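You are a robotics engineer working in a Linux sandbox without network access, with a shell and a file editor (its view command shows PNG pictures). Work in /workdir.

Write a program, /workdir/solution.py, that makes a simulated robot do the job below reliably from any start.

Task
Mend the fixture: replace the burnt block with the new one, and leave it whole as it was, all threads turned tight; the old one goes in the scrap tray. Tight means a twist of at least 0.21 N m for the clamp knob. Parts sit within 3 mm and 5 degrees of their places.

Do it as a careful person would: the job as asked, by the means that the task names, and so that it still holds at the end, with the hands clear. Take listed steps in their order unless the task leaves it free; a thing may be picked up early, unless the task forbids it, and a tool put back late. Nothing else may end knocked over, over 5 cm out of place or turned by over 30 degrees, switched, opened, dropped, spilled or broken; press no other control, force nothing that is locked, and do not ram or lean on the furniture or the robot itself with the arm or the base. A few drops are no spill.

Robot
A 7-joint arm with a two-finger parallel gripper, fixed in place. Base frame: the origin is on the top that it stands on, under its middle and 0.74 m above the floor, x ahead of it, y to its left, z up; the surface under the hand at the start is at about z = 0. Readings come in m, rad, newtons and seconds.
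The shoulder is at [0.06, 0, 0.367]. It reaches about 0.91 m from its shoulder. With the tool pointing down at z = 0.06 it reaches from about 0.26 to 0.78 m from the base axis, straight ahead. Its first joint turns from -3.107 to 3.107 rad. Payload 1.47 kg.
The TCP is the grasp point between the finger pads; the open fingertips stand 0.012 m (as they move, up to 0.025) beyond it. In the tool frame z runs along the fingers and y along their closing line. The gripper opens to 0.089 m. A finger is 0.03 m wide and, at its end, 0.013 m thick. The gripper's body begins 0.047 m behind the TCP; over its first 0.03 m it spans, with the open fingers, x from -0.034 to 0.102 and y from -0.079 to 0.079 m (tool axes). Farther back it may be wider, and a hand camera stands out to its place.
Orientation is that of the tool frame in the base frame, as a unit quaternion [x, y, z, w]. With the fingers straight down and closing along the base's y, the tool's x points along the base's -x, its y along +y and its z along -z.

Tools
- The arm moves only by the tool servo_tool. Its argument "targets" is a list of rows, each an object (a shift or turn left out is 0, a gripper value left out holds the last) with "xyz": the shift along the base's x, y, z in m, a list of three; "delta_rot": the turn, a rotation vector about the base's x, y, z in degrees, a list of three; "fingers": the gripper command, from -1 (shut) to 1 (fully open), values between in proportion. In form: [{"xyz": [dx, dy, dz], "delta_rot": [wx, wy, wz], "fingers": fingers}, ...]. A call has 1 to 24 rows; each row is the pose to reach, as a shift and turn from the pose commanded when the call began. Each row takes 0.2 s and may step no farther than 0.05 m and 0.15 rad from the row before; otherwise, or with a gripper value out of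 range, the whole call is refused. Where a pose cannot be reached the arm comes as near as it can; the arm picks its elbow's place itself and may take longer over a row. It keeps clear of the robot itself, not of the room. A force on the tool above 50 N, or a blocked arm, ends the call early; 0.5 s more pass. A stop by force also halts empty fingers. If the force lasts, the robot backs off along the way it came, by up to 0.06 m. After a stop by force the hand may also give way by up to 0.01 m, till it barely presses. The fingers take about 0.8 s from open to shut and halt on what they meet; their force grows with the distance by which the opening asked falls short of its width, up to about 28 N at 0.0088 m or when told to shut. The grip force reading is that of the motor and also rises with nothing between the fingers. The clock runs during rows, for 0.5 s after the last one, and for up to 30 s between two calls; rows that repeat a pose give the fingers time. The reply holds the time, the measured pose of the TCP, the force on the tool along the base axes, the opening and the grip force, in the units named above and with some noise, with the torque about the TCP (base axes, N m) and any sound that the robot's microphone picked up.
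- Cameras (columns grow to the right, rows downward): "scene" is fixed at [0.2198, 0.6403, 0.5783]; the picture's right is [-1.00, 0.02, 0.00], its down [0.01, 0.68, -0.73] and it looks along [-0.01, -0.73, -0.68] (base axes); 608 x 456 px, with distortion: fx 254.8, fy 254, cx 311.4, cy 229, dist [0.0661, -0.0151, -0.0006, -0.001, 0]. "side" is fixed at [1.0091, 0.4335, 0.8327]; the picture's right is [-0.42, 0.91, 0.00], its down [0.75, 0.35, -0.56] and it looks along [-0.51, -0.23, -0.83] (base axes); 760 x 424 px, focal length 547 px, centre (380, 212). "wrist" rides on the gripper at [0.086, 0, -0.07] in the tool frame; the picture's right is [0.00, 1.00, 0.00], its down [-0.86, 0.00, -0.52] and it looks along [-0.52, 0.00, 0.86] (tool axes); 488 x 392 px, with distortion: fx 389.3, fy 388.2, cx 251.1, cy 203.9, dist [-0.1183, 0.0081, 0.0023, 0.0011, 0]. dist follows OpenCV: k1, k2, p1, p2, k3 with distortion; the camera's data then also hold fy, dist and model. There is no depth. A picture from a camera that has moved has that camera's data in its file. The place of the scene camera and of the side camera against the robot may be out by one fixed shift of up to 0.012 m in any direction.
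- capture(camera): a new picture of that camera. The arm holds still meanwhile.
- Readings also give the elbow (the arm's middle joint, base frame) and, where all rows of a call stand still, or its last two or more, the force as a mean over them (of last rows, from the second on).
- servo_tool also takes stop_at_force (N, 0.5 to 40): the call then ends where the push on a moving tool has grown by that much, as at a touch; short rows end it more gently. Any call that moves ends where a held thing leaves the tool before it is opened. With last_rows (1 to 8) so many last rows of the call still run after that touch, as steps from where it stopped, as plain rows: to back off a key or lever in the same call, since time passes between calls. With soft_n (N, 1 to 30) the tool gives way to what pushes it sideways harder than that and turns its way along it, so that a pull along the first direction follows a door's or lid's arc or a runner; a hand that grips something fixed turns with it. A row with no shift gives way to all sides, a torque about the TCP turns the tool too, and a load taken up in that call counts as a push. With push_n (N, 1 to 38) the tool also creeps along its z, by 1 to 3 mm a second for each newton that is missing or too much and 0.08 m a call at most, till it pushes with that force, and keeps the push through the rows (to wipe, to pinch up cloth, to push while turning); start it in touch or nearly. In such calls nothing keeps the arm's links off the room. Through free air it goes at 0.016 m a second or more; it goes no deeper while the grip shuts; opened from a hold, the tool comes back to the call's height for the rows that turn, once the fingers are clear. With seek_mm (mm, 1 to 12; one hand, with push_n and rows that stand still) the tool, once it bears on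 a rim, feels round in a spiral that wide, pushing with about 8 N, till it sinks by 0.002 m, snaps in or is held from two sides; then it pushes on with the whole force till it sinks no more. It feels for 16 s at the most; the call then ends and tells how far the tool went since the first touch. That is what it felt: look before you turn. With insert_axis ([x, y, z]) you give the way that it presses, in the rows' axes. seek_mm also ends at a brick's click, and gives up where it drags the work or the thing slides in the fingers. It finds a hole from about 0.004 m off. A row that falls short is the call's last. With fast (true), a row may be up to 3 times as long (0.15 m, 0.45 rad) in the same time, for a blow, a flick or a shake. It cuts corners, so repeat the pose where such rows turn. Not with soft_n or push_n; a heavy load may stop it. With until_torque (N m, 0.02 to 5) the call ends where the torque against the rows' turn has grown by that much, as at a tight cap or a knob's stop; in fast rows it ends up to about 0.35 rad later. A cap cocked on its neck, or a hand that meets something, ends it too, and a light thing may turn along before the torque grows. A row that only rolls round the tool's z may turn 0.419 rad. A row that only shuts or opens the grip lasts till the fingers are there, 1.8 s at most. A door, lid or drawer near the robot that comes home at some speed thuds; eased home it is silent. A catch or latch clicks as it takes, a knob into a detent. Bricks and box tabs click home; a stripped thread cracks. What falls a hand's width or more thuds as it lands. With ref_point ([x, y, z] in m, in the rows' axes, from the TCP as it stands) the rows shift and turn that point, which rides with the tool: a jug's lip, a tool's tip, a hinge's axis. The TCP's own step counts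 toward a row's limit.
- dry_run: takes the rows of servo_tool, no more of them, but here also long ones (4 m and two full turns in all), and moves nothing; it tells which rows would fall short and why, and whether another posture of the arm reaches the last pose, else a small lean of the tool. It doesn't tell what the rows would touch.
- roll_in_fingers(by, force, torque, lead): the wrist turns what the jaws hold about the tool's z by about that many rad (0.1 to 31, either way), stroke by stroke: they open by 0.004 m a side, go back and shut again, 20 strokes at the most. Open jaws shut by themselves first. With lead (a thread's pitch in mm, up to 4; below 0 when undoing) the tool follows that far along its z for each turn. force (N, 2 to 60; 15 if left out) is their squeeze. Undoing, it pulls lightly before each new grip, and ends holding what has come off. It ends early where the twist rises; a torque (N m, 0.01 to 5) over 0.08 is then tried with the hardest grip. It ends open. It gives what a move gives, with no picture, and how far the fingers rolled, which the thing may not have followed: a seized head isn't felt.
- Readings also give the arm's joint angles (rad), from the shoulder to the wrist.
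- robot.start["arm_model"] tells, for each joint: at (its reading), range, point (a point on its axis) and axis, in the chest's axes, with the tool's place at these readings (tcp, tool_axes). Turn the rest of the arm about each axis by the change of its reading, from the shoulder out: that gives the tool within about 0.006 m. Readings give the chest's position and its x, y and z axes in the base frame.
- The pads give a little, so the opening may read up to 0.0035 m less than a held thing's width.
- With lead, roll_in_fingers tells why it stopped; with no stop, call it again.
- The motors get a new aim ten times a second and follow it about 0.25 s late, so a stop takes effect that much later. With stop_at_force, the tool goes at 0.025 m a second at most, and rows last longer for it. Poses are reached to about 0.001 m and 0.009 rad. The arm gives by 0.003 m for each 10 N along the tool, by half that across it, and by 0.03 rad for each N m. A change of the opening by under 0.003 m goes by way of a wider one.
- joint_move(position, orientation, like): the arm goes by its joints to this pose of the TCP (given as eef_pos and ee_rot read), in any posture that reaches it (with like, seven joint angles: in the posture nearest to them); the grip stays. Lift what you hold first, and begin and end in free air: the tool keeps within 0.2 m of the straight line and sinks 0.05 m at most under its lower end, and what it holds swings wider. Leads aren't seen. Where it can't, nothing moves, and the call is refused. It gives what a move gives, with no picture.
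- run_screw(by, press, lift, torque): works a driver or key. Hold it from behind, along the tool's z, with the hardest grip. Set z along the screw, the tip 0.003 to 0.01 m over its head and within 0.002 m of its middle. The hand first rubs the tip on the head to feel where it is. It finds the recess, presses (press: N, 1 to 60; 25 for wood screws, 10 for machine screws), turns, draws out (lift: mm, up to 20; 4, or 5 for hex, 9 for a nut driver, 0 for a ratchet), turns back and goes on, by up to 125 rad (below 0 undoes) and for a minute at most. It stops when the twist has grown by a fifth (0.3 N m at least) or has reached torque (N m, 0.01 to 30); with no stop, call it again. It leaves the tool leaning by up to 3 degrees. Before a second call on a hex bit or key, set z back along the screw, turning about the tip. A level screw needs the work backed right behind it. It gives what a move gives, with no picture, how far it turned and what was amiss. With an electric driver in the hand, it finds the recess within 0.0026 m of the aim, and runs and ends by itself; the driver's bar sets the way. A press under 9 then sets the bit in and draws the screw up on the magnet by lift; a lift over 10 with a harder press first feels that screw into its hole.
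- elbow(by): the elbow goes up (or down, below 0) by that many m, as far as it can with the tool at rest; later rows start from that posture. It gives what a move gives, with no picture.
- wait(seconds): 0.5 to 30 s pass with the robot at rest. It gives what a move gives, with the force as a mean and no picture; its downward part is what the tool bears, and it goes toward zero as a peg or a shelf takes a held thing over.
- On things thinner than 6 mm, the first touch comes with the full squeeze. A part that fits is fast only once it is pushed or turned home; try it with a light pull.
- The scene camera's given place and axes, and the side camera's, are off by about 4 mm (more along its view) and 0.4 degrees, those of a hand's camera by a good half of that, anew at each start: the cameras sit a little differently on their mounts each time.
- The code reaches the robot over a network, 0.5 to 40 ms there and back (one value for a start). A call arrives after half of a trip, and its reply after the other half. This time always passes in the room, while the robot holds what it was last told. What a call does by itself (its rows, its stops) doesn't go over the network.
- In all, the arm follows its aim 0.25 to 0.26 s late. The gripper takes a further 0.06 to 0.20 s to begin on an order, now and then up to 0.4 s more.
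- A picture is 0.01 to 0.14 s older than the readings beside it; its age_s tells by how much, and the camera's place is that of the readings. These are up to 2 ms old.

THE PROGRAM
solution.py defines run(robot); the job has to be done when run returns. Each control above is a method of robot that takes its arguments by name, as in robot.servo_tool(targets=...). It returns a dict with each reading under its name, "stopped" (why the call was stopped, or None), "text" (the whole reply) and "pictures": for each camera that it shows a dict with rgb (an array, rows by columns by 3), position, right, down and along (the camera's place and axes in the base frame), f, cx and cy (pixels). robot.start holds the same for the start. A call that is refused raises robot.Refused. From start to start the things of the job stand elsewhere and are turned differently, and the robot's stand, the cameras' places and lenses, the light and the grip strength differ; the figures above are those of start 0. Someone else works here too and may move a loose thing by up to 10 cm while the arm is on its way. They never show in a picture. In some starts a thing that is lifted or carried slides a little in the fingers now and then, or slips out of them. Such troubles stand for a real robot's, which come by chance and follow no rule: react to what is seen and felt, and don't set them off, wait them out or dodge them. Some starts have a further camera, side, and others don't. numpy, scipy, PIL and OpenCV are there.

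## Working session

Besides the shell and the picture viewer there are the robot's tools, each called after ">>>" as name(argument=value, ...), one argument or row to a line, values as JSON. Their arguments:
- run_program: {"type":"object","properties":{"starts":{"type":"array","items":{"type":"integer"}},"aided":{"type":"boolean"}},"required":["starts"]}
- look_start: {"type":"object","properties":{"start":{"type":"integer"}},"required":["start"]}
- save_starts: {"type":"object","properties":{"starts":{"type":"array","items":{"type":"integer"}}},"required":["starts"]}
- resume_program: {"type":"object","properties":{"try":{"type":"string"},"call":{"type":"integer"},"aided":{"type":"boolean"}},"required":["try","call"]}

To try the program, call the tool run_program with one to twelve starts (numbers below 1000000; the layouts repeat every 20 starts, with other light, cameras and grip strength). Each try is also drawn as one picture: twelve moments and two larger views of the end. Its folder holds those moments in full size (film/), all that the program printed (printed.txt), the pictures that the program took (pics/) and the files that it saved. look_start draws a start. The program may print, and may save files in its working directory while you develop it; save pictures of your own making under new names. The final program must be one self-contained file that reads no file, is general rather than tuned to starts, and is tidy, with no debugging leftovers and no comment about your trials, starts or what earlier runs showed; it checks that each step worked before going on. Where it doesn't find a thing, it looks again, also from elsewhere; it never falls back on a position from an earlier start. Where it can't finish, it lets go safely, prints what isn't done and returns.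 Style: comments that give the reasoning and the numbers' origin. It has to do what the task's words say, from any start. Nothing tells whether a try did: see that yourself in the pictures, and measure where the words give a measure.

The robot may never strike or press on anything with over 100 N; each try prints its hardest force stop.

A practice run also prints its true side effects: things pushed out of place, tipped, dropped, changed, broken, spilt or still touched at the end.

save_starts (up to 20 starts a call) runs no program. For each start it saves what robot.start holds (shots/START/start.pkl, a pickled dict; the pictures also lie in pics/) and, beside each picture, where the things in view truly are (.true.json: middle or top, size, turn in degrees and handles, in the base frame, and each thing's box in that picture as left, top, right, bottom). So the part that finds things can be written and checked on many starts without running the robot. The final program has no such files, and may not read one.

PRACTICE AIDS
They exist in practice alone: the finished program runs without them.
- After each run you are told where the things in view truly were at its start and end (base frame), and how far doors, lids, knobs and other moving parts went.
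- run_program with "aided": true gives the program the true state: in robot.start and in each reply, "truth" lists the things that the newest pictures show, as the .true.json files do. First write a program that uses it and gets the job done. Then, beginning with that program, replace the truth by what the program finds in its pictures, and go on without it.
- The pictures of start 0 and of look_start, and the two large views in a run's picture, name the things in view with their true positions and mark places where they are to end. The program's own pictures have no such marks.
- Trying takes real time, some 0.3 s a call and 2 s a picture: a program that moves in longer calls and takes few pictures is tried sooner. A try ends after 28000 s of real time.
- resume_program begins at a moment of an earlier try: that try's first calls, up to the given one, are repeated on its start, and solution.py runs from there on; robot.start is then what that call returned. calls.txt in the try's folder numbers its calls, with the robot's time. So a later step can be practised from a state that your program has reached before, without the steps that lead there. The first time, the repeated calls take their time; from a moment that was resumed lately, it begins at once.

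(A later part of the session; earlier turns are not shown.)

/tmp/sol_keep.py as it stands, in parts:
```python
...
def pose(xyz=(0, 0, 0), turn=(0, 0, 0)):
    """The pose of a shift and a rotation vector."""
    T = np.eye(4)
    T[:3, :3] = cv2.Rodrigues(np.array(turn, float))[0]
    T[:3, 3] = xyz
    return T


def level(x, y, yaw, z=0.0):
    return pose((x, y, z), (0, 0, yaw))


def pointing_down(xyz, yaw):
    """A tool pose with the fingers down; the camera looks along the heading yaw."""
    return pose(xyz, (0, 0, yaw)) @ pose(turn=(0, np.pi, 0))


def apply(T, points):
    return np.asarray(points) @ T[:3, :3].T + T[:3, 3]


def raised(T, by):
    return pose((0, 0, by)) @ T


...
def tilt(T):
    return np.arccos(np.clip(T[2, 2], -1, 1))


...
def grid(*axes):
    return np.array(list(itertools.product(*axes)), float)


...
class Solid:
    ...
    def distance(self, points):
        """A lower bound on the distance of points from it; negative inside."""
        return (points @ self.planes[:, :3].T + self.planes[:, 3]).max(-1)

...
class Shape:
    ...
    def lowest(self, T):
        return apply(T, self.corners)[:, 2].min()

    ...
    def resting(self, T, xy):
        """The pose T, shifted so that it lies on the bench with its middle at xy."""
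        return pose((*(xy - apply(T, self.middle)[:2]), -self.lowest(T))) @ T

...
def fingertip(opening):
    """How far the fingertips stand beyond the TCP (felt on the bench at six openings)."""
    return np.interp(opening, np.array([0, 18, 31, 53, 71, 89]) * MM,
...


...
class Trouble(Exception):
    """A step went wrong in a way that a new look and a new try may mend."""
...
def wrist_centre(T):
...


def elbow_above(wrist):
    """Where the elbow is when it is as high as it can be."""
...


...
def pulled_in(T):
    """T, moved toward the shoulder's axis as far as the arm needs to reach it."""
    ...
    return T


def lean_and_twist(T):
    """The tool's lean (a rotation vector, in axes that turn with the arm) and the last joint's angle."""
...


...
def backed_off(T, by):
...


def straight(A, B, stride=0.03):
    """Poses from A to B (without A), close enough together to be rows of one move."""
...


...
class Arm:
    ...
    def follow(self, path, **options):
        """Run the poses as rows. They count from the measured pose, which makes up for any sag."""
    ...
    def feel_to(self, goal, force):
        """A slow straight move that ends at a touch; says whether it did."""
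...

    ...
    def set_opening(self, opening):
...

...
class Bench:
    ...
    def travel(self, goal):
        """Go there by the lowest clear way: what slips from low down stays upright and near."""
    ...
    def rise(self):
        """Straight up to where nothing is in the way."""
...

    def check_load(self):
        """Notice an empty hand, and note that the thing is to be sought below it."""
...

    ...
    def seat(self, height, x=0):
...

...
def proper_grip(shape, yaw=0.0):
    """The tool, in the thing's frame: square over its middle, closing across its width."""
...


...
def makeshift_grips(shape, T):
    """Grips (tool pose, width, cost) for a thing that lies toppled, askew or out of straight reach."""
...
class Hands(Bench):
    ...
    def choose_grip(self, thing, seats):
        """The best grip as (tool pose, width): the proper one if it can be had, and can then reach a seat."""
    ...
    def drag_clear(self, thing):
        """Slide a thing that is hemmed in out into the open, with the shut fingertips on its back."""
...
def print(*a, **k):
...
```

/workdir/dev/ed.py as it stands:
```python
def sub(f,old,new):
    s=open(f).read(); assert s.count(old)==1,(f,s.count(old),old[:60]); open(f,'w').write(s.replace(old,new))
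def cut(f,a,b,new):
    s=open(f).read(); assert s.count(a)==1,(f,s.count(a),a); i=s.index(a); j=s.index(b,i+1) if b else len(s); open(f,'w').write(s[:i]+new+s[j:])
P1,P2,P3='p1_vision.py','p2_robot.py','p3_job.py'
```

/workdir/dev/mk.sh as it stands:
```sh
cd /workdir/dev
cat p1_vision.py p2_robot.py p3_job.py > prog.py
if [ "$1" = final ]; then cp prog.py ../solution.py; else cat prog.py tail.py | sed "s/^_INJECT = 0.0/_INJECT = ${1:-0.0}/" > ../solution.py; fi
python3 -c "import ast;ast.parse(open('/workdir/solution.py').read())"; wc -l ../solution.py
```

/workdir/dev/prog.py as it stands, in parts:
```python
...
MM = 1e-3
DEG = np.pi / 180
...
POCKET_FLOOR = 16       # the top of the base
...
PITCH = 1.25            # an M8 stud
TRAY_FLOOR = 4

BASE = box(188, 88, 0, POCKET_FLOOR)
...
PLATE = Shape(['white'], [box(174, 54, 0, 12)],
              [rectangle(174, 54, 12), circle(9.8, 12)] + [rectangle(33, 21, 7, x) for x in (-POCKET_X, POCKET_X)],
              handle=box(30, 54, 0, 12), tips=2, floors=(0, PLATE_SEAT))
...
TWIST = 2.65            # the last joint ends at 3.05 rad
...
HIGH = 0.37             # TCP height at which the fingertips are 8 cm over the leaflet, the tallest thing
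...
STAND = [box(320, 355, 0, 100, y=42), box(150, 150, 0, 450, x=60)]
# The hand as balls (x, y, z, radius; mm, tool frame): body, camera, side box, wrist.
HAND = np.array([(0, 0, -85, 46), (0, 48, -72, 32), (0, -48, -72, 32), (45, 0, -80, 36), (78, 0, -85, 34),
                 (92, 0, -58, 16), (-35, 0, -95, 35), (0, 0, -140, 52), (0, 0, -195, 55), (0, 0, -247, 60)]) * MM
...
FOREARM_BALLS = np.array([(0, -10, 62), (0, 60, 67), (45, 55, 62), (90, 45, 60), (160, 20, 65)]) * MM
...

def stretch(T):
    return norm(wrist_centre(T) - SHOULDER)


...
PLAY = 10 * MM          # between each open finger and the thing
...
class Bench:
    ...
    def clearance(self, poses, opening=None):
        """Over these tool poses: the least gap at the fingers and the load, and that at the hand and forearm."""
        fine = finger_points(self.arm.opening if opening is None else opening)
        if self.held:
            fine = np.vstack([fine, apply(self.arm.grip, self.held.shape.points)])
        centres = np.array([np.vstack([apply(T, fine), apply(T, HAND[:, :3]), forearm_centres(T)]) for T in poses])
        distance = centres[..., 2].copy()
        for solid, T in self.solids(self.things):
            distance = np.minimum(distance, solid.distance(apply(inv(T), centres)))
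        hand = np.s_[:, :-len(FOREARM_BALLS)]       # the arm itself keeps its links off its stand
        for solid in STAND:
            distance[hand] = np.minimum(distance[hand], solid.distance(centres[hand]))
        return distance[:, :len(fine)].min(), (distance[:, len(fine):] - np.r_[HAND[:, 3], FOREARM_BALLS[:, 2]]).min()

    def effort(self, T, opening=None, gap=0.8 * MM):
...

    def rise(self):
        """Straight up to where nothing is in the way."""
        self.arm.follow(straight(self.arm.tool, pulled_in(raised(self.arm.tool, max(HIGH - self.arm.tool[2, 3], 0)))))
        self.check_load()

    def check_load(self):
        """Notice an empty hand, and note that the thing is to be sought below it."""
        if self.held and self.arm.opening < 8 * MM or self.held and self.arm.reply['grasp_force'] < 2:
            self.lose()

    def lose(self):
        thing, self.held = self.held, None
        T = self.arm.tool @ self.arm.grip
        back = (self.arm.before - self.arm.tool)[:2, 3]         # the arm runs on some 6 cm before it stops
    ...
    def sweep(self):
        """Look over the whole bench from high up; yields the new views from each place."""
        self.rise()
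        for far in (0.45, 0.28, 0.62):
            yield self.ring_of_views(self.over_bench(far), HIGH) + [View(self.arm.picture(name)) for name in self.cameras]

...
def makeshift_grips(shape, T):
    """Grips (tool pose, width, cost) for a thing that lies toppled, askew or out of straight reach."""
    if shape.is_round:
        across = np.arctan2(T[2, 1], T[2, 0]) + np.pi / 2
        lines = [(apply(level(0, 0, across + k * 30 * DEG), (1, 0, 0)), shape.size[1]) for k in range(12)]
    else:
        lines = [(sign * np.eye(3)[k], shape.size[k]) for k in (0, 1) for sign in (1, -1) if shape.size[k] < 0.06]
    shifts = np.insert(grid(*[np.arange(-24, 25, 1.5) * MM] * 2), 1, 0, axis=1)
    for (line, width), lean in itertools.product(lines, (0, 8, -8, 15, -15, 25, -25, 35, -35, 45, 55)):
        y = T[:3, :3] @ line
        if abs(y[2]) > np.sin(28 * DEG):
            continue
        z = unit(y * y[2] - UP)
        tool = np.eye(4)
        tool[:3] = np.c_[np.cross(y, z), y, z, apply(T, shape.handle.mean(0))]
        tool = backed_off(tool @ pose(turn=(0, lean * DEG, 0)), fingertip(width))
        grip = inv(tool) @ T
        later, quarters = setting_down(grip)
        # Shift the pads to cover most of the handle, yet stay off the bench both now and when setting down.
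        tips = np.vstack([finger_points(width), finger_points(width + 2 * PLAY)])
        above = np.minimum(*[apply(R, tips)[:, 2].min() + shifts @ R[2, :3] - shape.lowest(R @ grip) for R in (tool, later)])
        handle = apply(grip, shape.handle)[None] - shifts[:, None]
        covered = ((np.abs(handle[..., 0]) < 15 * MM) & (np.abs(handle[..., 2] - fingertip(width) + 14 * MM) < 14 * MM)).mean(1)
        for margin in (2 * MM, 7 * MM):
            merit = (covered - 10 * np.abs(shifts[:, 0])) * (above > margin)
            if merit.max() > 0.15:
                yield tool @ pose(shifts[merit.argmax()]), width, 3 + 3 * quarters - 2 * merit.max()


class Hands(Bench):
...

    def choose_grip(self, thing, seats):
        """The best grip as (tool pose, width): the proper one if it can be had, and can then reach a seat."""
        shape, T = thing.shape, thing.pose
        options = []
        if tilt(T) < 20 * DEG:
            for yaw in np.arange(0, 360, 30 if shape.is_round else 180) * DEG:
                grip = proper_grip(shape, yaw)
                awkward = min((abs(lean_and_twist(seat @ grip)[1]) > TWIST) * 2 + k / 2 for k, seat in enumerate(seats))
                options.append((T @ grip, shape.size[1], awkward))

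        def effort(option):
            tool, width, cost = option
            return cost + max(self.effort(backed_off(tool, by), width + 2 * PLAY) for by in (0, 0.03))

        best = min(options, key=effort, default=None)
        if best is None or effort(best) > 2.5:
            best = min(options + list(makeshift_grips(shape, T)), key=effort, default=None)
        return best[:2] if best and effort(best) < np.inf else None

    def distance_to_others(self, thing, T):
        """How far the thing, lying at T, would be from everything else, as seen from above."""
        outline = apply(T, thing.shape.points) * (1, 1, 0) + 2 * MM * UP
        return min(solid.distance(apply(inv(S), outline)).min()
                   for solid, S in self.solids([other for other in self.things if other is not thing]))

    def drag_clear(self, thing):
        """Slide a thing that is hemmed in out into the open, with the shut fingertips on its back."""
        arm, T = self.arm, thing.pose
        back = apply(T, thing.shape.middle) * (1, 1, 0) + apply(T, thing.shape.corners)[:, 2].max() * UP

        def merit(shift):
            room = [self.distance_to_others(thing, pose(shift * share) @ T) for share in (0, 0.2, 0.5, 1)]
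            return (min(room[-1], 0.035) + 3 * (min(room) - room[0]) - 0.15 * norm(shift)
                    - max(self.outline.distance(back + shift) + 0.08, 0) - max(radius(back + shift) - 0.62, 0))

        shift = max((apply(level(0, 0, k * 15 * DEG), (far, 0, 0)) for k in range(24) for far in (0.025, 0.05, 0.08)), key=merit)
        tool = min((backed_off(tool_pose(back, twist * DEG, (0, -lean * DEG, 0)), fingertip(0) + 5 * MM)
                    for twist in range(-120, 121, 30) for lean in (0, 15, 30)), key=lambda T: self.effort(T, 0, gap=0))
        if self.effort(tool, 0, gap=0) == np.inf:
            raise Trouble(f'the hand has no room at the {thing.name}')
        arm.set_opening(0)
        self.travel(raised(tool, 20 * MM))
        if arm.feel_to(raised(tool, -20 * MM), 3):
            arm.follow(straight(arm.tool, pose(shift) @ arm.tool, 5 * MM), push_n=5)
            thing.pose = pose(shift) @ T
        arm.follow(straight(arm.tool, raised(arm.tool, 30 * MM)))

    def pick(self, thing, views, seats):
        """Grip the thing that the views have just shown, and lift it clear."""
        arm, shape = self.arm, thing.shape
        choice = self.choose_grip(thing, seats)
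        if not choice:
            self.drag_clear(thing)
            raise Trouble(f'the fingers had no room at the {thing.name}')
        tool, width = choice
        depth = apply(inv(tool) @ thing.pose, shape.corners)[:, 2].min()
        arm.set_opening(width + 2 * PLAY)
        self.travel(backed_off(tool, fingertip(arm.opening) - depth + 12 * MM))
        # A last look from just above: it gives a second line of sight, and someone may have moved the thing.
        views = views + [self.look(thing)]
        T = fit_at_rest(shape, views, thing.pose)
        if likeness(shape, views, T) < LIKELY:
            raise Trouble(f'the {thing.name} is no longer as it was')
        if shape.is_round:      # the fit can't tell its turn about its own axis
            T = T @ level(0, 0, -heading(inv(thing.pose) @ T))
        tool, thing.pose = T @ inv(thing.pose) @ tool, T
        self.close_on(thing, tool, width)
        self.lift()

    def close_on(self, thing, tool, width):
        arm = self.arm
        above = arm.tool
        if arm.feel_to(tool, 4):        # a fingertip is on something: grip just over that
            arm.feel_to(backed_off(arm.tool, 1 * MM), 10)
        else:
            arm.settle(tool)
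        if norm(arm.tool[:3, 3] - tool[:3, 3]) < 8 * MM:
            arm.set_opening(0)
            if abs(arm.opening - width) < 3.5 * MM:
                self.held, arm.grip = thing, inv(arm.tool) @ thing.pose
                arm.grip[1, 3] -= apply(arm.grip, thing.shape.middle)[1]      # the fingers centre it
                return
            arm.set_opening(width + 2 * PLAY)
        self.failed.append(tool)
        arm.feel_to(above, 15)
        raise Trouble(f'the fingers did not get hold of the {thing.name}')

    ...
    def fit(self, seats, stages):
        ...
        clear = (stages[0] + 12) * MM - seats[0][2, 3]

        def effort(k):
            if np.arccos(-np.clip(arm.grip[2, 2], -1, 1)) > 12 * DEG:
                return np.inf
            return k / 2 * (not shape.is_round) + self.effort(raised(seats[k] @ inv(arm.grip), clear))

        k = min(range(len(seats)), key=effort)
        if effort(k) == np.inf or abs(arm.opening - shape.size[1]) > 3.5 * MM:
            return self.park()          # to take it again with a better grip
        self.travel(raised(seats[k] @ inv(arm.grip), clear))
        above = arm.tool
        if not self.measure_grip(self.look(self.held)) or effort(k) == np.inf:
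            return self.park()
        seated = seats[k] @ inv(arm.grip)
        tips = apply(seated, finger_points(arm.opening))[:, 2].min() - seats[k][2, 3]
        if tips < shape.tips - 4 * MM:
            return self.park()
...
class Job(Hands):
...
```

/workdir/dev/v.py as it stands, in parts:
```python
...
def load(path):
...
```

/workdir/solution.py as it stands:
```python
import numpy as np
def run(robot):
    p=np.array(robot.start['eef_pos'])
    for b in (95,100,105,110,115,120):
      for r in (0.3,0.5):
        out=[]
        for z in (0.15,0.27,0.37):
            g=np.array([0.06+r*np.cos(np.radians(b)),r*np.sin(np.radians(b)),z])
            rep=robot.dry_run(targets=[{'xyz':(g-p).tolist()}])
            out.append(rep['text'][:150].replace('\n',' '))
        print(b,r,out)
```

View /tmp/a.png

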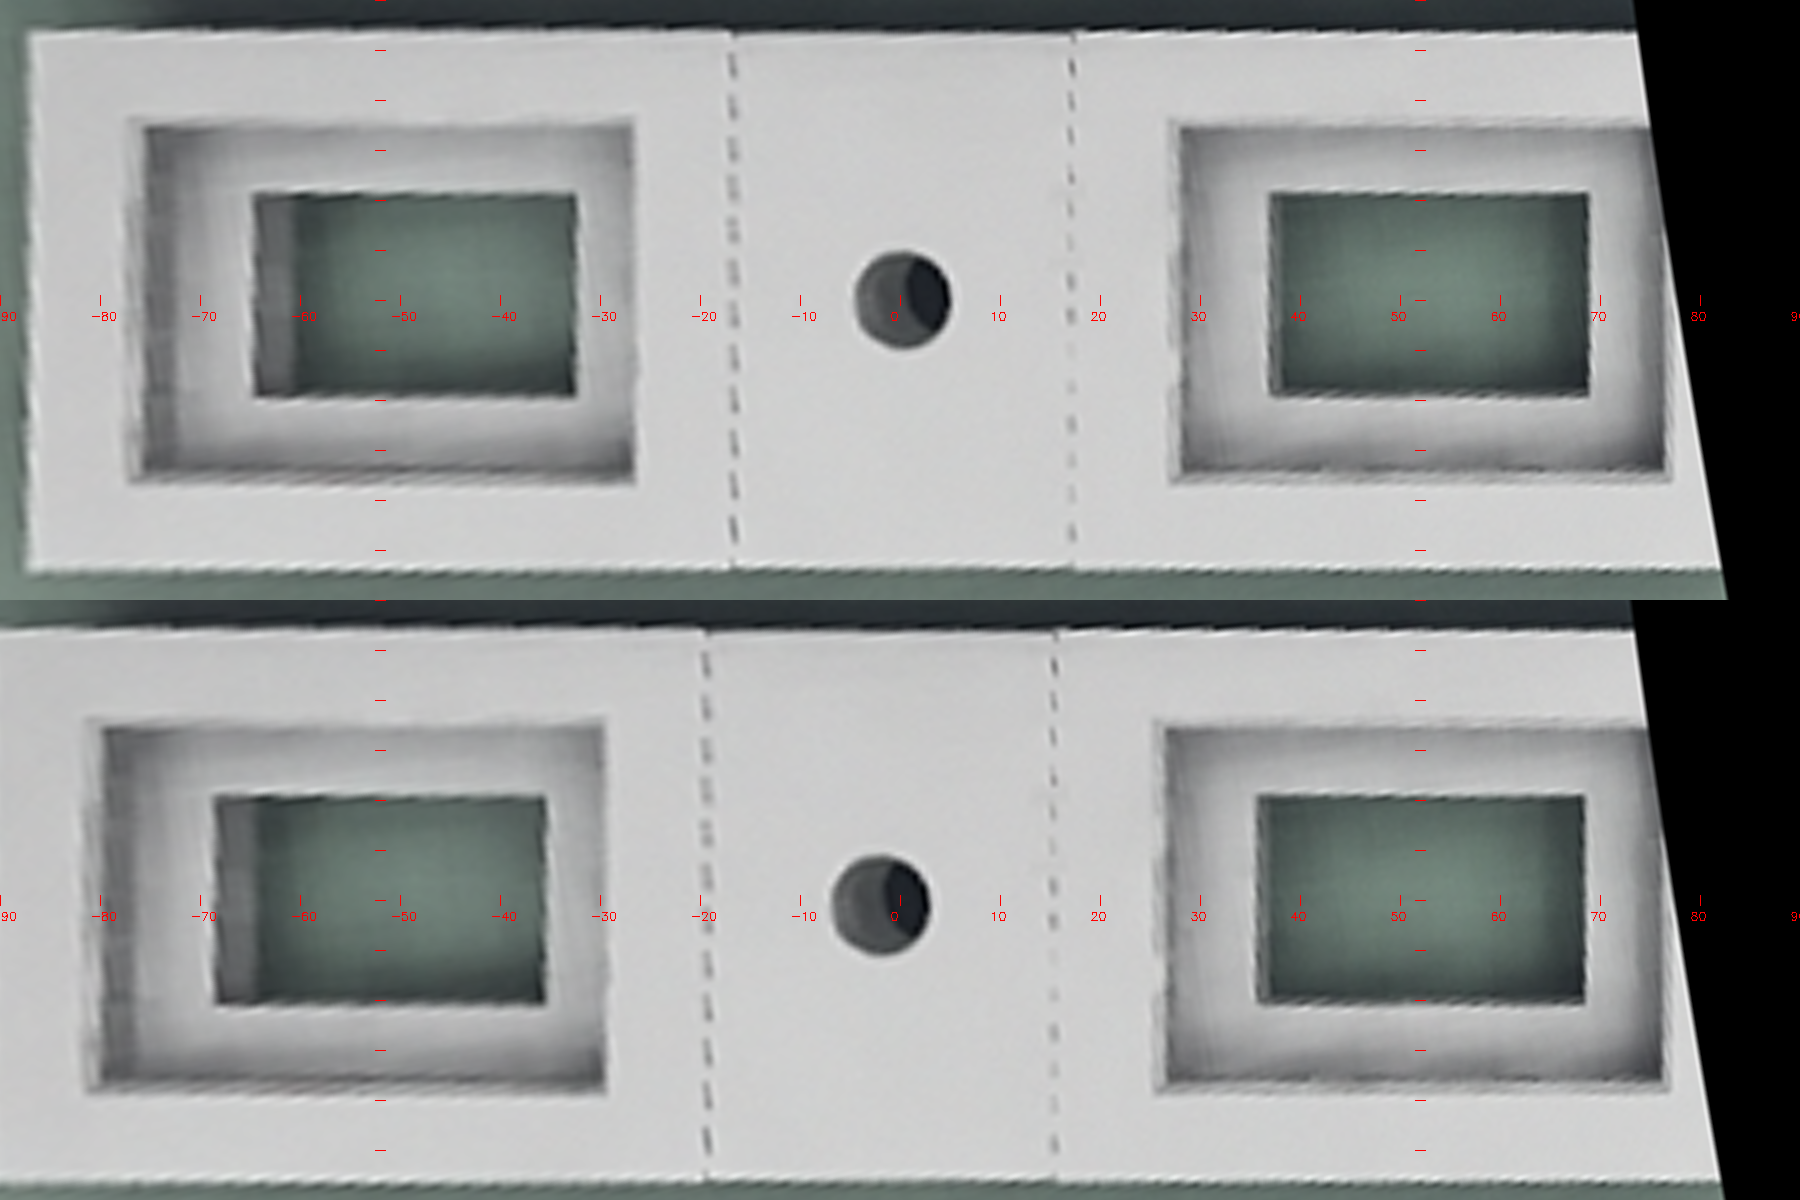

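```bash
cd /workdir/dev; cp -r /workdir/dev /workdir/dev_bak_1; python3 - <<'E'
from ed import *
sub(P2,"""# The hand as balls""","""# A mast stands on that plate's rear left corner. The arm's middle needs this much room from the mast's:
# 25 mm for the mast, 60 mm for a link, and 40 mm that the controller keeps between them.
MAST, MAST_ROOM = np.array([-0.112, 0.17]), 0.125
# The hand as balls""")
sub(P2,"""def stretch(T):""","""def mast_gap(T):
    return norm(np.linspace(elbow_above(wrist_centre(T)), T[:3, 3], 15)[:, :2] - MAST, axis=1).min() - MAST_ROOM


def stretch(T):""")
sub(P2,"""        return distance[:, :len(fine)].min(), (distance[:, len(fine):] - np.r_[HAND[:, 3], FOREARM_BALLS[:, 2]]).min()
""","""        room = distance[:, len(fine):] - np.r_[HAND[:, 3], FOREARM_BALLS[:, 2]]
        return distance[:, :len(fine)].min(), min(room.min(), *map(mast_gap, poses))
""")
cut(P2,"    def rise(self):","    def check_load",'''    def rise(self):
        """Up to where nothing is in the way. Close to the mast the arm can't rise far, so there it
        also goes ahead, once the fingers are higher than the leaflet."""
        arm = self.arm
        lack = max(HIGH - arm.tool[2, 3], 0)
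        goals = [pulled_in(pose((ahead, 0, lack)) @ arm.tool) for ahead in np.arange(0, 0.3, 0.02)]
        goal = next((T for T in goals if mast_gap(T) > 0), goals[0])
        if goal is not goals[0]:
            arm.follow(straight(arm.tool, raised(arm.tool, max(lack - 0.07, 0))))
        arm.follow(straight(arm.tool, goal))
        self.check_load()

''')
sub(P2,"for far in (0.45, 0.28, 0.62):","for far in (0.45, 0.32, 0.62):")
sub(P1,"TRAY_FLOOR = 4\n","BRIDGE = 56             # between the plate's two recesses, which are 34 mm wide and 5 mm deep\nTRAY_FLOOR = 4\n")
sub(P3,"""        for margin in (2 * MM, 7 * MM):
            merit = (covered - 10 * np.abs(shifts[:, 0])) * (above > margin)
            if merit.max() > 0.15:
                yield tool @ pose(shifts[merit.argmax()]), width, 3 + 3 * quarters - 2 * merit.max()
""","""        for margin, aside in grid((2, 7), (0, -7, 7, -14, 14)) * MM:
            merit = (covered - 40 * np.abs(shifts[:, 0] - aside)) * (above > margin)
            if merit.max() > 0.15:
                yield tool @ pose(shifts[merit.argmax()]), width, 3 + 3 * quarters - 2 * merit.max() + 50 * abs(aside)
    if shape is PLATE:      # by its bridge, from inside its recesses: that needs no room round it
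        for yaw in (-90 * DEG, 90 * DEG):
            yield T @ pointing_down((0, 0, 8 * MM + fingertip(BRIDGE * MM)), yaw), BRIDGE * MM, 2
""")
cut(P3,"    def choose_grip","    def distance_to_others",'''    def choose_grip(self, thing, seats):
        """The best grip as (tool pose, the thing's width, the opening to go there with): the proper one
        if it can be had and can then reach a seat; with less play only where there is no room otherwise."""
        shape, T = thing.shape, thing.pose
        proper = []
        if tilt(T) < 20 * DEG:
            for yaw in np.arange(0, 360, 30 if shape.is_round else 180) * DEG:
                grip = proper_grip(shape, yaw)
                awkward = min((abs(lean_and_twist(seat @ grip)[1]) > TWIST) * 2 + k / 2 for k, seat in enumerate(seats))
                proper.append((T @ grip, shape.size[1], awkward))

        def best(options, play):
            rated = [(cost + max(self.effort(backed_off(tool, by), width + 2 * play) for by in (0, 0.03)),
                      (tool, width, width + 2 * play)) for tool, width, cost in options]
            return min(rated, key=lambda entry: entry[0], default=(np.inf, None))

        effort, choice = best(proper, PLAY)
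        if effort > 2.5:
            options = proper + list(makeshift_grips(shape, T))
            effort, choice = best(options, PLAY)
            if effort > 5:
                effort, choice = best(options, 4 * MM)
        if effort == np.inf:
            raise Trouble(f'the fingers have no room at the {thing.name}')
        return choice

''')
cut(P3,"    def drag_clear","    def pick","")
sub(P3,"""        choice = self.choose_grip(thing, seats)
        if not choice:
            self.drag_clear(thing)
            raise Trouble(f'the fingers had no room at the {thing.name}')
        tool, width = choice
""","""        tool, width, opening = self.choose_grip(thing, seats)
""")
sub(P3,"""        arm.set_opening(width + 2 * PLAY)
        self.travel(backed""","""        arm.set_opening(opening)
        self.travel(backed""")
sub(P3,"""        above = arm.tool
        if arm.feel_to(tool, 4):""","""        above, opening = arm.tool, arm.opening
        if arm.feel_to(tool, 4):""")
sub(P3,"""            arm.set_opening(width + 2 * PLAY)
        self.failed""","""            arm.set_opening(opening)
        self.failed""")
sub(P3,"""        if effort(k) == np.inf or abs(arm.opening - shape.size[1]) > 3.5 * MM:
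""","""        crosswise = abs(arm.opening - shape.size[1]) < 3.5 * MM and (shape.is_round or abs(arm.grip[1, 1]) > 0.9)
        if effort(k) == np.inf or not crosswise:
""")
E
bash mk.sh 0.3
cat > t8.py <<'E'
from tl import *
import sys
class Rob:
    start=pickle.load(open('../shots/0/start.pkl','rb'))
j=Job(Rob()); j.frame=level(.52,.15,0); j.sound.pose=j.seat(16,52); j.arm.twist=0
rng=np.random.default_rng(0)
for thing in (j.new,j.knob,j.plate):
  sh=thing.shape
  for ri,rest in enumerate(sh.rests):
    bad=0;small=0;t0=time.time();N=12
    for _ in range(N):
        x=rng.uniform(-.06,.06); side=rng.choice([-1,1]); yaw=rng.uniform(0,6.28) if thing is not j.plate else rng.normal(0,.1)
        T=sh.resting(level(0,0,yaw)@rest,np.array([.52+x,.15]))
        y=apply(T,sh.corners)[:,1]; T=pose((0,(.15+.044+rng.uniform(0,.006)-y.min()) if side>0 else (.15-.044-rng.uniform(0,.006)-y.max()),0))@T
        thing.pose=T
        try:
            tool,w,o=j.choose_grip(thing,(np.eye(4),)); small+=o-w<.01
        except Trouble: bad+=1
    thing.pose=None
    print(thing.name,ri,'no grip',bad,'small play',small,'of',N,round((time.time()-t0)/N,2),'s')
E
python3 t8.py
```

```text
1675 ../solution.py
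new block 0 no grip 0 small play 0 of 12 0.87 s
new block 1 no grip 5 small play 3 of 12 0.86 s
new block 2 no grip 0 small play 0 of 12 0.6 s
new block 3 no grip 0 small play 12 of 12 2.09 s
knob 0 no grip 0 small play 0 of 12 3.2 s
knob 1 no grip 5 small play 5 of 12 1.11 s
knob 2 no grip 4 small play 3 of 12 0.85 s
knob 3 no grip 0 small play 12 of 12 6.61 s
guide plate 0 no grip 0 small play 0 of 12 0.42 s
```

```bash
cd /workdir/dev; python3 - <<'E'
from ed import *
cut(P3,"        above = np.minimum(*[apply(R, tips)","        handle = apply","""        now, then = (apply(R, tips)[:, 2].min() + shifts @ R[2, :3] - shape.lowest(R @ grip) for R in (tool, later))
""")
sub(P3,"""        for margin, aside in grid((2, 7), (0, -7, 7, -14, 14)) * MM:
            merit = (covered - 40 * np.abs(shifts[:, 0] - aside)) * (above > margin)
""","""        # Higher or to one side, they may clear the tray's floor or the fixture's base.
        for margin, aside in grid((2, 7, POCKET_FLOOR + 1), (0, -7, 7, -14, 14)) * MM:
            merit = (covered - 40 * np.abs(shifts[:, 0] - aside)) * (now > margin) * (then > 2 * MM)
""")
sub(P3,"""            if effort > 5:
""","""            if effort == np.inf:
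""")
E
bash mk.sh 0.3; python3 t8.py
```

```text
1676 ../solution.py
new block 0 no grip 0 small play 0 of 12 1.17 s
new block 1 no grip 0 small play 0 of 12 1.18 s
new block 2 no grip 0 small play 0 of 12 1.23 s
new block 3 no grip 0 small play 0 of 12 1.66 s
knob 0 no grip 0 small play 0 of 12 4.75 s
knob 1 no grip 0 small play 0 of 12 1.08 s
knob 2 no grip 0 small play 0 of 12 1.17 s
knob 3 no grip 0 small play 0 of 12 4.73 s
guide plate 0 no grip 0 small play 0 of 12 0.46 s
```

```bash
cd /workdir/dev; python3 - <<'E'
from ed import *
cut(P3,"    def choose_grip","    def distance_to_others",'''    def choose_grip(self, thing, seats):
        """The best grip as (tool pose, width): the proper one if it can be had, and can then reach a seat."""
        shape, T = thing.shape, thing.pose
        options = []
        if tilt(T) < 20 * DEG:
            for yaw in np.arange(0, 360, 30 if shape.is_round else 180) * DEG:
                grip = proper_grip(shape, yaw)
                awkward = min((abs(lean_and_twist(seat @ grip)[1]) > TWIST) * 2 + k / 2 for k, seat in enumerate(seats))
                options.append((T @ grip, shape.size[1], awkward))

        def effort(option):
            tool, width, cost = option
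            return cost + max(self.effort(backed_off(tool, by), width + 2 * PLAY) for by in (0, 0.03))

        best = min(options, key=effort, default=None)
        if best is None or effort(best) > 2.5:
            best = min(options + list(makeshift_grips(shape, T)), key=effort, default=None)
        if best is None or effort(best) == np.inf:
            raise Trouble(f'the fingers have no room at the {thing.name}')
        return best[:2]

''')
sub(P3,"tool, width, opening = self.choose_grip","tool, width = self.choose_grip")
sub(P3,"""        arm.set_opening(opening)
        self.travel(backed""","""        arm.set_opening(width + 2 * PLAY)
        self.travel(backed""")
sub(P3,"above, opening = arm.tool, arm.opening","above = arm.tool")
sub(P3,"""            arm.set_opening(opening)
        self.failed""","""            arm.set_opening(width + 2 * PLAY)
        self.failed""")
E
bash mk.sh 0.3
```

```text
1671 ../solution.py
```

>>> run_program(
  starts=[40,43,47,48,49,50],
  aided=true,
)

```text
start 40: the program ran to its end; ended at 810 s after 330 calls; force stops 0; side effects: none; picture: runs/021_start40/film.png
truly, at the start (base frame, m): block middle [0.572, 0.15, 0.026], turned -180.0 degrees; block middle [0.756, 0.249, 0.01], turned -113.0 degrees; guide plate middle [0.52, 0.15, 0.036], turned -180.0 degrees; clamp knob middle [0.52, 0.15, 0.057], turned -180.0 degrees; burnt block middle [0.468, 0.15, 0.026], turned -180.0 degrees; scrap top [0.251, 0.218, 0.004], turned -174.0 degrees; scrap tray middle [0.251, 0.218, 0.014], turned -174.0 degrees
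truly, at the end (base frame, m): block middle [0.572, 0.15, 0.026], turned 179.0 degrees; block middle [0.468, 0.15, 0.026], turned 180.0 degrees; guide plate middle [0.521, 0.15, 0.036], turned 179.0 degrees; clamp knob middle [0.52, 0.15, 0.057], turned 168.0 degrees; burnt block middle [0.25, 0.217, 0.014], turned -175.0 degrees; scrap top [0.251, 0.218, 0.004], turned -174.0 degrees; fixture leaflet middle [0.517, -0.14, 0.133], turned 171.0 degrees; exchange stand middle [0.738, 0.086, 0.005], turned -160.0 degrees
#63 INJECTED
#63 LOST knob at foot [555.7, 92.9, 90.0] yaw -11.4 tilt 0.3
#63 the knob has slipped out of the fingers; trying again
#86 INJECTED
#86 LOST guide plate at foot [525.0, 280.3, 88.2] yaw 0.1 tilt 0.5
#86 the guide plate has slipped out of the fingers; trying again
#197 INJECTED
#197 LOST guide plate at foot [525.2, 275.3, 36.5] yaw 1.6 tilt 0.0
#197 the guide plate has slipped out of the fingers; trying again
#216 INJECTED
#216 LOST guide plate at foot [519.5, 151.4, 87.2] yaw 0.0 tilt 0.1
#216 the guide plate has slipped out of the fingers; trying again
#329 The fixture is mended; the knob took 0.39 N m.
cpu 90 calls 330

start 43: the program ran to its end; ended at 1279 s after 451 calls; force stops 0; side effects: none; picture: runs/021_start43/film.png
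truly, at the start (base frame, m): block middle [0.2, 0.378, 0.026], turned 90.0 degrees; block middle [0.316, 0.388, 0.01], turned -76.0 degrees; guide plate middle [0.2, 0.43, 0.036], turned 90.0 degrees; clamp knob middle [0.2, 0.43, 0.057], turned 90.0 degrees; burnt block middle [0.2, 0.482, 0.026], turned 90.0 degrees; scrap top [0.21, 0.735, 0.004], turned 89.0 degrees; fixture leaflet middle [-0.144, 0.486, 0.133], turned 93.0 degrees
truly, at the end (base frame, m): block middle [0.2, 0.378, 0.026], turned 90.0 degrees; block middle [0.2, 0.482, 0.026], turned -90.0 degrees; guide plate middle [0.199, 0.431, 0.036], turned 90.0 degrees; clamp knob middle [0.2, 0.43, 0.057], turned 52.0 degrees; burnt block middle [0.208, 0.737, 0.014], turned 87.0 degrees; scrap top [0.21, 0.735, 0.004], turned 89.0 degrees; exchange stand middle [0.146, 0.219, 0.005], turned 81.0 degrees; fixture leaflet middle [-0.144, 0.486, 0.133], turned 93.0 degrees
#58 INJECTED
#58 LOST knob at foot [197.9, 431.7, 90.6] yaw 91.9 tilt 0.0
#58 the knob has slipped out of the fingers; trying again
#75 INJECTED
#75 LOST knob at foot [201.1, 430.8, 92.9] yaw -27.9 tilt 0.5
#75 the knob has slipped out of the fingers; trying again
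#152 INJECTED
#152 LOST knob at foot [199.6, 429.0, 91.2] yaw -26.3 tilt 0.3
#152 the knob has slipped out of the fingers; trying again
#169 INJECTED
#169 LOST knob at foot [136.6, 436.9, 93.0] yaw -28.0 tilt 0.3
#169 the knob has slipped out of the fingers; trying again
#306 the hand did not get to [0.029 0.487 0.065]: it fell short; trying again
#308 the hand did not get to [0.1   0.452 0.3  ]: it fell short; trying again
#310 the hand did not get to [0.108 0.492 0.3  ]: it fell short; trying again
#312 the hand did not get to [0.095 0.53  0.3  ]: it fell short; trying again
#334 the hand did not get to [0.2   0.43  0.102]: it fell short; trying again
#335 the hand did not get to [0.201 0.43  0.102]: it fell short; trying again
#350 the hand did not get to [0.254 0.372 0.349]: it fell short; trying again
#352 the hand did not get to [0.276 0.406 0.349]: it fell short; trying again
#354 the hand did not get to [0.278 0.446 0.349]: it fell short; trying again
#450 The fixture is mended; the knob took 0.37 N m.
cpu 125 calls 451

start 47: the program ran to its end; ended at 795 s after 315 calls; force stops 0; side effects: none; picture: runs/021_start47/film.png
truly, at the start (base frame, m): block middle [0.25, -0.572, 0.026], turned 90.0 degrees; block middle [0.2, -0.7, 0.01], turned 27.0 degrees; guide plate middle [0.25, -0.52, 0.036], turned 90.0 degrees; clamp knob middle [0.25, -0.52, 0.057], turned 90.0 degrees; burnt block middle [0.25, -0.468, 0.026], turned 90.0 degrees; scrap top [0.262, -0.324, 0.004], turned 101.0 degrees; scrap tray middle [0.262, -0.324, 0.014], turned 101.0 degrees; fixture leaflet middle [-0.068, -0.465, 0.133], turned 80.0 degrees; exchange stand middle [0.317, -0.705, 0.005], turned 63.0 degrees
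truly, at the end (base frame, m): block middle [0.25, -0.572, 0.026], turned 90.0 degrees; block middle [0.25, -0.468, 0.026], turned 90.0 degrees; guide plate middle [0.25, -0.52, 0.036], turned 89.0 degrees; clamp knob middle [0.25, -0.52, 0.057], turned -38.0 degrees; burnt block middle [0.262, -0.325, 0.014], turned 101.0 degrees; scrap top [0.262, -0.324, 0.004], turned 101.0 degrees; scrap tray middle [0.262, -0.324, 0.014], turned 101.0 degrees; exchange stand middle [0.317, -0.705, 0.005], turned 63.0 degrees; fixture leaflet middle [-0.068, -0.465, 0.133], turned 80.0 degrees
#99 INJECTED
#99 LOST burnt block at foot [250.9, -467.7, 53.7] yaw 90.0 tilt 0.2
#99 the burnt block has slipped out of the fingers; trying again
#116 INJECTED
#116 LOST burnt block at foot [250.7, -468.2, 54.2] yaw 90.0 tilt 0.0
#116 the burnt block has slipped out of the fingers; trying again
#133 INJECTED
#133 LOST burnt block at foot [258.1, -426.8, 66.6] yaw 93.2 tilt 0.2
#133 the burnt block has slipped out of the fingers; trying again
#149 INJECTED
#149 LOST burnt block at foot [249.8, -466.7, 54.1] yaw 88.9 tilt 0.1
#149 the burnt block has slipped out of the fingers; trying again
#314 The fixture is mended; the knob took 0.37 N m.
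cpu 72 calls 315

start 48: the program ran to its end; ended at 816 s after 330 calls; force stops 0; side effects: none; picture: runs/021_start48/film.png
truly, at the start (base frame, m): block middle [0.428, -0.25, 0.026], turned 0.0 degrees; block middle [0.239, -0.3, 0.014], turned 94.0 degrees; guide plate middle [0.48, -0.25, 0.036], turned 0.0 degrees; clamp knob middle [0.48, -0.25, 0.057], turned 0.0 degrees; burnt block middle [0.532, -0.25, 0.026], turned 0.0 degrees; scrap top [0.708, -0.207, 0.004], turned 16.0 degrees; fixture leaflet middle [0.608, 0.074, 0.133], turned -11.0 degrees; exchange stand middle [0.29, -0.313, 0.005], turned 8.0 degrees; scrap tray middle [0.708, -0.207, 0.014], turned 16.0 degrees
truly, at the end (base frame, m): block middle [0.428, -0.25, 0.026], turned 0.0 degrees; block middle [0.532, -0.25, 0.026], turned 180.0 degrees; guide plate middle [0.48, -0.25, 0.036], turned 0.0 degrees; clamp knob middle [0.48, -0.25, 0.057], turned -71.0 degrees; burnt block middle [0.71, -0.207, 0.014], turned 17.0 degrees; scrap top [0.708, -0.207, 0.004], turned 16.0 degrees; exchange stand middle [0.29, -0.313, 0.005], turned 8.0 degrees; scrap tray middle [0.708, -0.207, 0.014], turned 16.0 degrees; fixture leaflet middle [0.608, 0.074, 0.133], turned -11.0 degrees
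#105 the burnt block is no longer as it was; trying again
#122 INJECTED
#122 LOST burnt block at foot [531.4, -249.0, 56.6] yaw -0.2 tilt 0.0
#122 the burnt block has slipped out of the fingers; trying again
#137 INJECTED
#137 LOST burnt block at foot [532.0, -251.0, 53.2] yaw -0.2 tilt 0.0
#137 the burnt block has slipped out of the fingers; trying again
#154 INJECTED
#154 LOST burnt block at foot [529.9, -252.1, 54.3] yaw -0.1 tilt 0.0
#154 the burnt block has slipped out of the fingers; trying again
#169 INJECTED
#169 LOST burnt block at foot [531.7, -252.2, 52.2] yaw 0.1 tilt 0.3
#169 the burnt block has slipped out of the fingers; trying again
#329 The fixture is mended; the knob took 0.37 N m.
cpu 73 calls 330

start 49: the program ran to its end; ended at 867 s after 315 calls; force stops 0; side effects: none; picture: runs/021_start49/film.png
truly, at the start (base frame, m): block middle [0.2, 0.378, 0.026], turned 90.0 degrees; block middle [0.336, 0.221, 0.01], turned 113.0 degrees; guide plate middle [0.2, 0.43, 0.036], turned 90.0 degrees; clamp knob middle [0.2, 0.43, 0.057], turned 90.0 degrees; burnt block middle [0.2, 0.482, 0.026], turned 90.0 degrees; scrap top [0.232, 0.679, 0.004], turned 120.0 degrees; fixture leaflet middle [-0.034, 0.546, 0.133], turned 96.0 degrees
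truly, at the end (base frame, m): block middle [0.2, 0.378, 0.026], turned 90.0 degrees; block middle [0.2, 0.482, 0.026], turned 90.0 degrees; guide plate middle [0.2, 0.429, 0.036], turned 89.0 degrees; clamp knob middle [0.2, 0.43, 0.057], turned 123.0 degrees; burnt block middle [0.233, 0.68, 0.014], turned 119.0 degrees; scrap top [0.232, 0.679, 0.004], turned 120.0 degrees; fixture leaflet middle [-0.034, 0.546, 0.133], turned 96.0 degrees; scrap tray middle [0.232, 0.679, 0.014], turned 120.0 degrees
#59 INJECTED
#59 LOST knob at foot [201.3, 431.5, 89.8] yaw 91.9 tilt 0.3
#59 the knob has slipped out of the fingers; trying again
#78 INJECTED
#78 LOST knob at foot [199.8, 429.0, 92.6] yaw 94.6 tilt 0.6
#78 the knob has slipped out of the fingers; trying again
#95 INJECTED
#95 LOST knob at foot [268.3, 450.8, 89.8] yaw 30.4 tilt 0.3
#95 the knob has slipped out of the fingers; trying again
#135 INJECTED
#135 LOST guide plate at foot [254.7, 396.8, 85.6] yaw 76.9 tilt 0.1
#135 the guide plate has slipped out of the fingers; trying again
#314 The fixture is mended; the knob took 0.36 N m.
cpu 83 calls 315

start 50: the program ran to its end; ended at 826 s after 331 calls; force stops 0; side effects: none; picture: runs/021_start50/film.png
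truly, at the start (base frame, m): block middle [0.409, 0.197, 0.026], turned 45.0 degrees; block middle [0.282, 0.056, 0.01], turned -119.0 degrees; guide plate middle [0.445, 0.233, 0.036], turned 45.0 degrees; clamp knob middle [0.445, 0.233, 0.057], turned 45.0 degrees; burnt block middle [0.482, 0.27, 0.026], turned 45.0 degrees; scrap top [0.67, 0.339, 0.004], turned 72.0 degrees; fixture leaflet middle [0.351, 0.521, 0.133], turned 63.0 degrees; exchange stand middle [0.2, 0.144, 0.005], turned 22.0 degrees
truly, at the end (base frame, m): block middle [0.409, 0.196, 0.026], turned 45.0 degrees; block middle [0.482, 0.27, 0.026], turned -135.0 degrees; guide plate middle [0.445, 0.232, 0.036], turned 45.0 degrees; clamp knob middle [0.445, 0.233, 0.057], turned -87.0 degrees; burnt block middle [0.657, 0.321, 0.014], turned 81.0 degrees; scrap top [0.67, 0.339, 0.004], turned 72.0 degrees; fixture leaflet middle [0.351, 0.521, 0.133], turned 63.0 degrees; scrap tray middle [0.67, 0.339, 0.014], turned 72.0 degrees
#58 INJECTED
#58 LOST knob at foot [508.3, 205.7, 91.3] yaw -7.7 tilt 0.2
#58 the knob has slipped out of the fingers; trying again
#100 INJECTED
#100 LOST burnt block at foot [670.3, 337.1, 67.5] yaw 72.4 tilt 0.4
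#100 the burnt block has slipped out of the fingers; trying again
#125 INJECTED
#125 LOST new block at foot [282.3, 56.9, 34.3] yaw 60.9 tilt 0.1
#125 the new block has slipped out of the fingers; trying again
#136 INJECTED
#136 LOST new block at foot [282.1, 56.3, 35.5] yaw 60.5 tilt 0.0
#136 the new block has slipped out of the fingers; trying again
#205 the hand did not get to [0.539 0.142 0.065]: it fell short; trying again
#208 the hand did not get to [0.558 0.219 0.3  ]: it fell short; trying again
#224 the hand did not get to [0.446 0.233 0.101]: it fell short; trying again
#225 the hand did not get to [0.446 0.233 0.101]: it fell short; trying again
#236 the hand did not get to [0.448 0.155 0.349]: it fell short; trying again
#238 the hand did not get to [0.487 0.166 0.349]: it fell short; trying again
#240 the hand did not get to [0.515 0.196 0.349]: it fell short; trying again
#330 The fixture is mended; the knob took 0.38 N m.
cpu 94 calls 331
```

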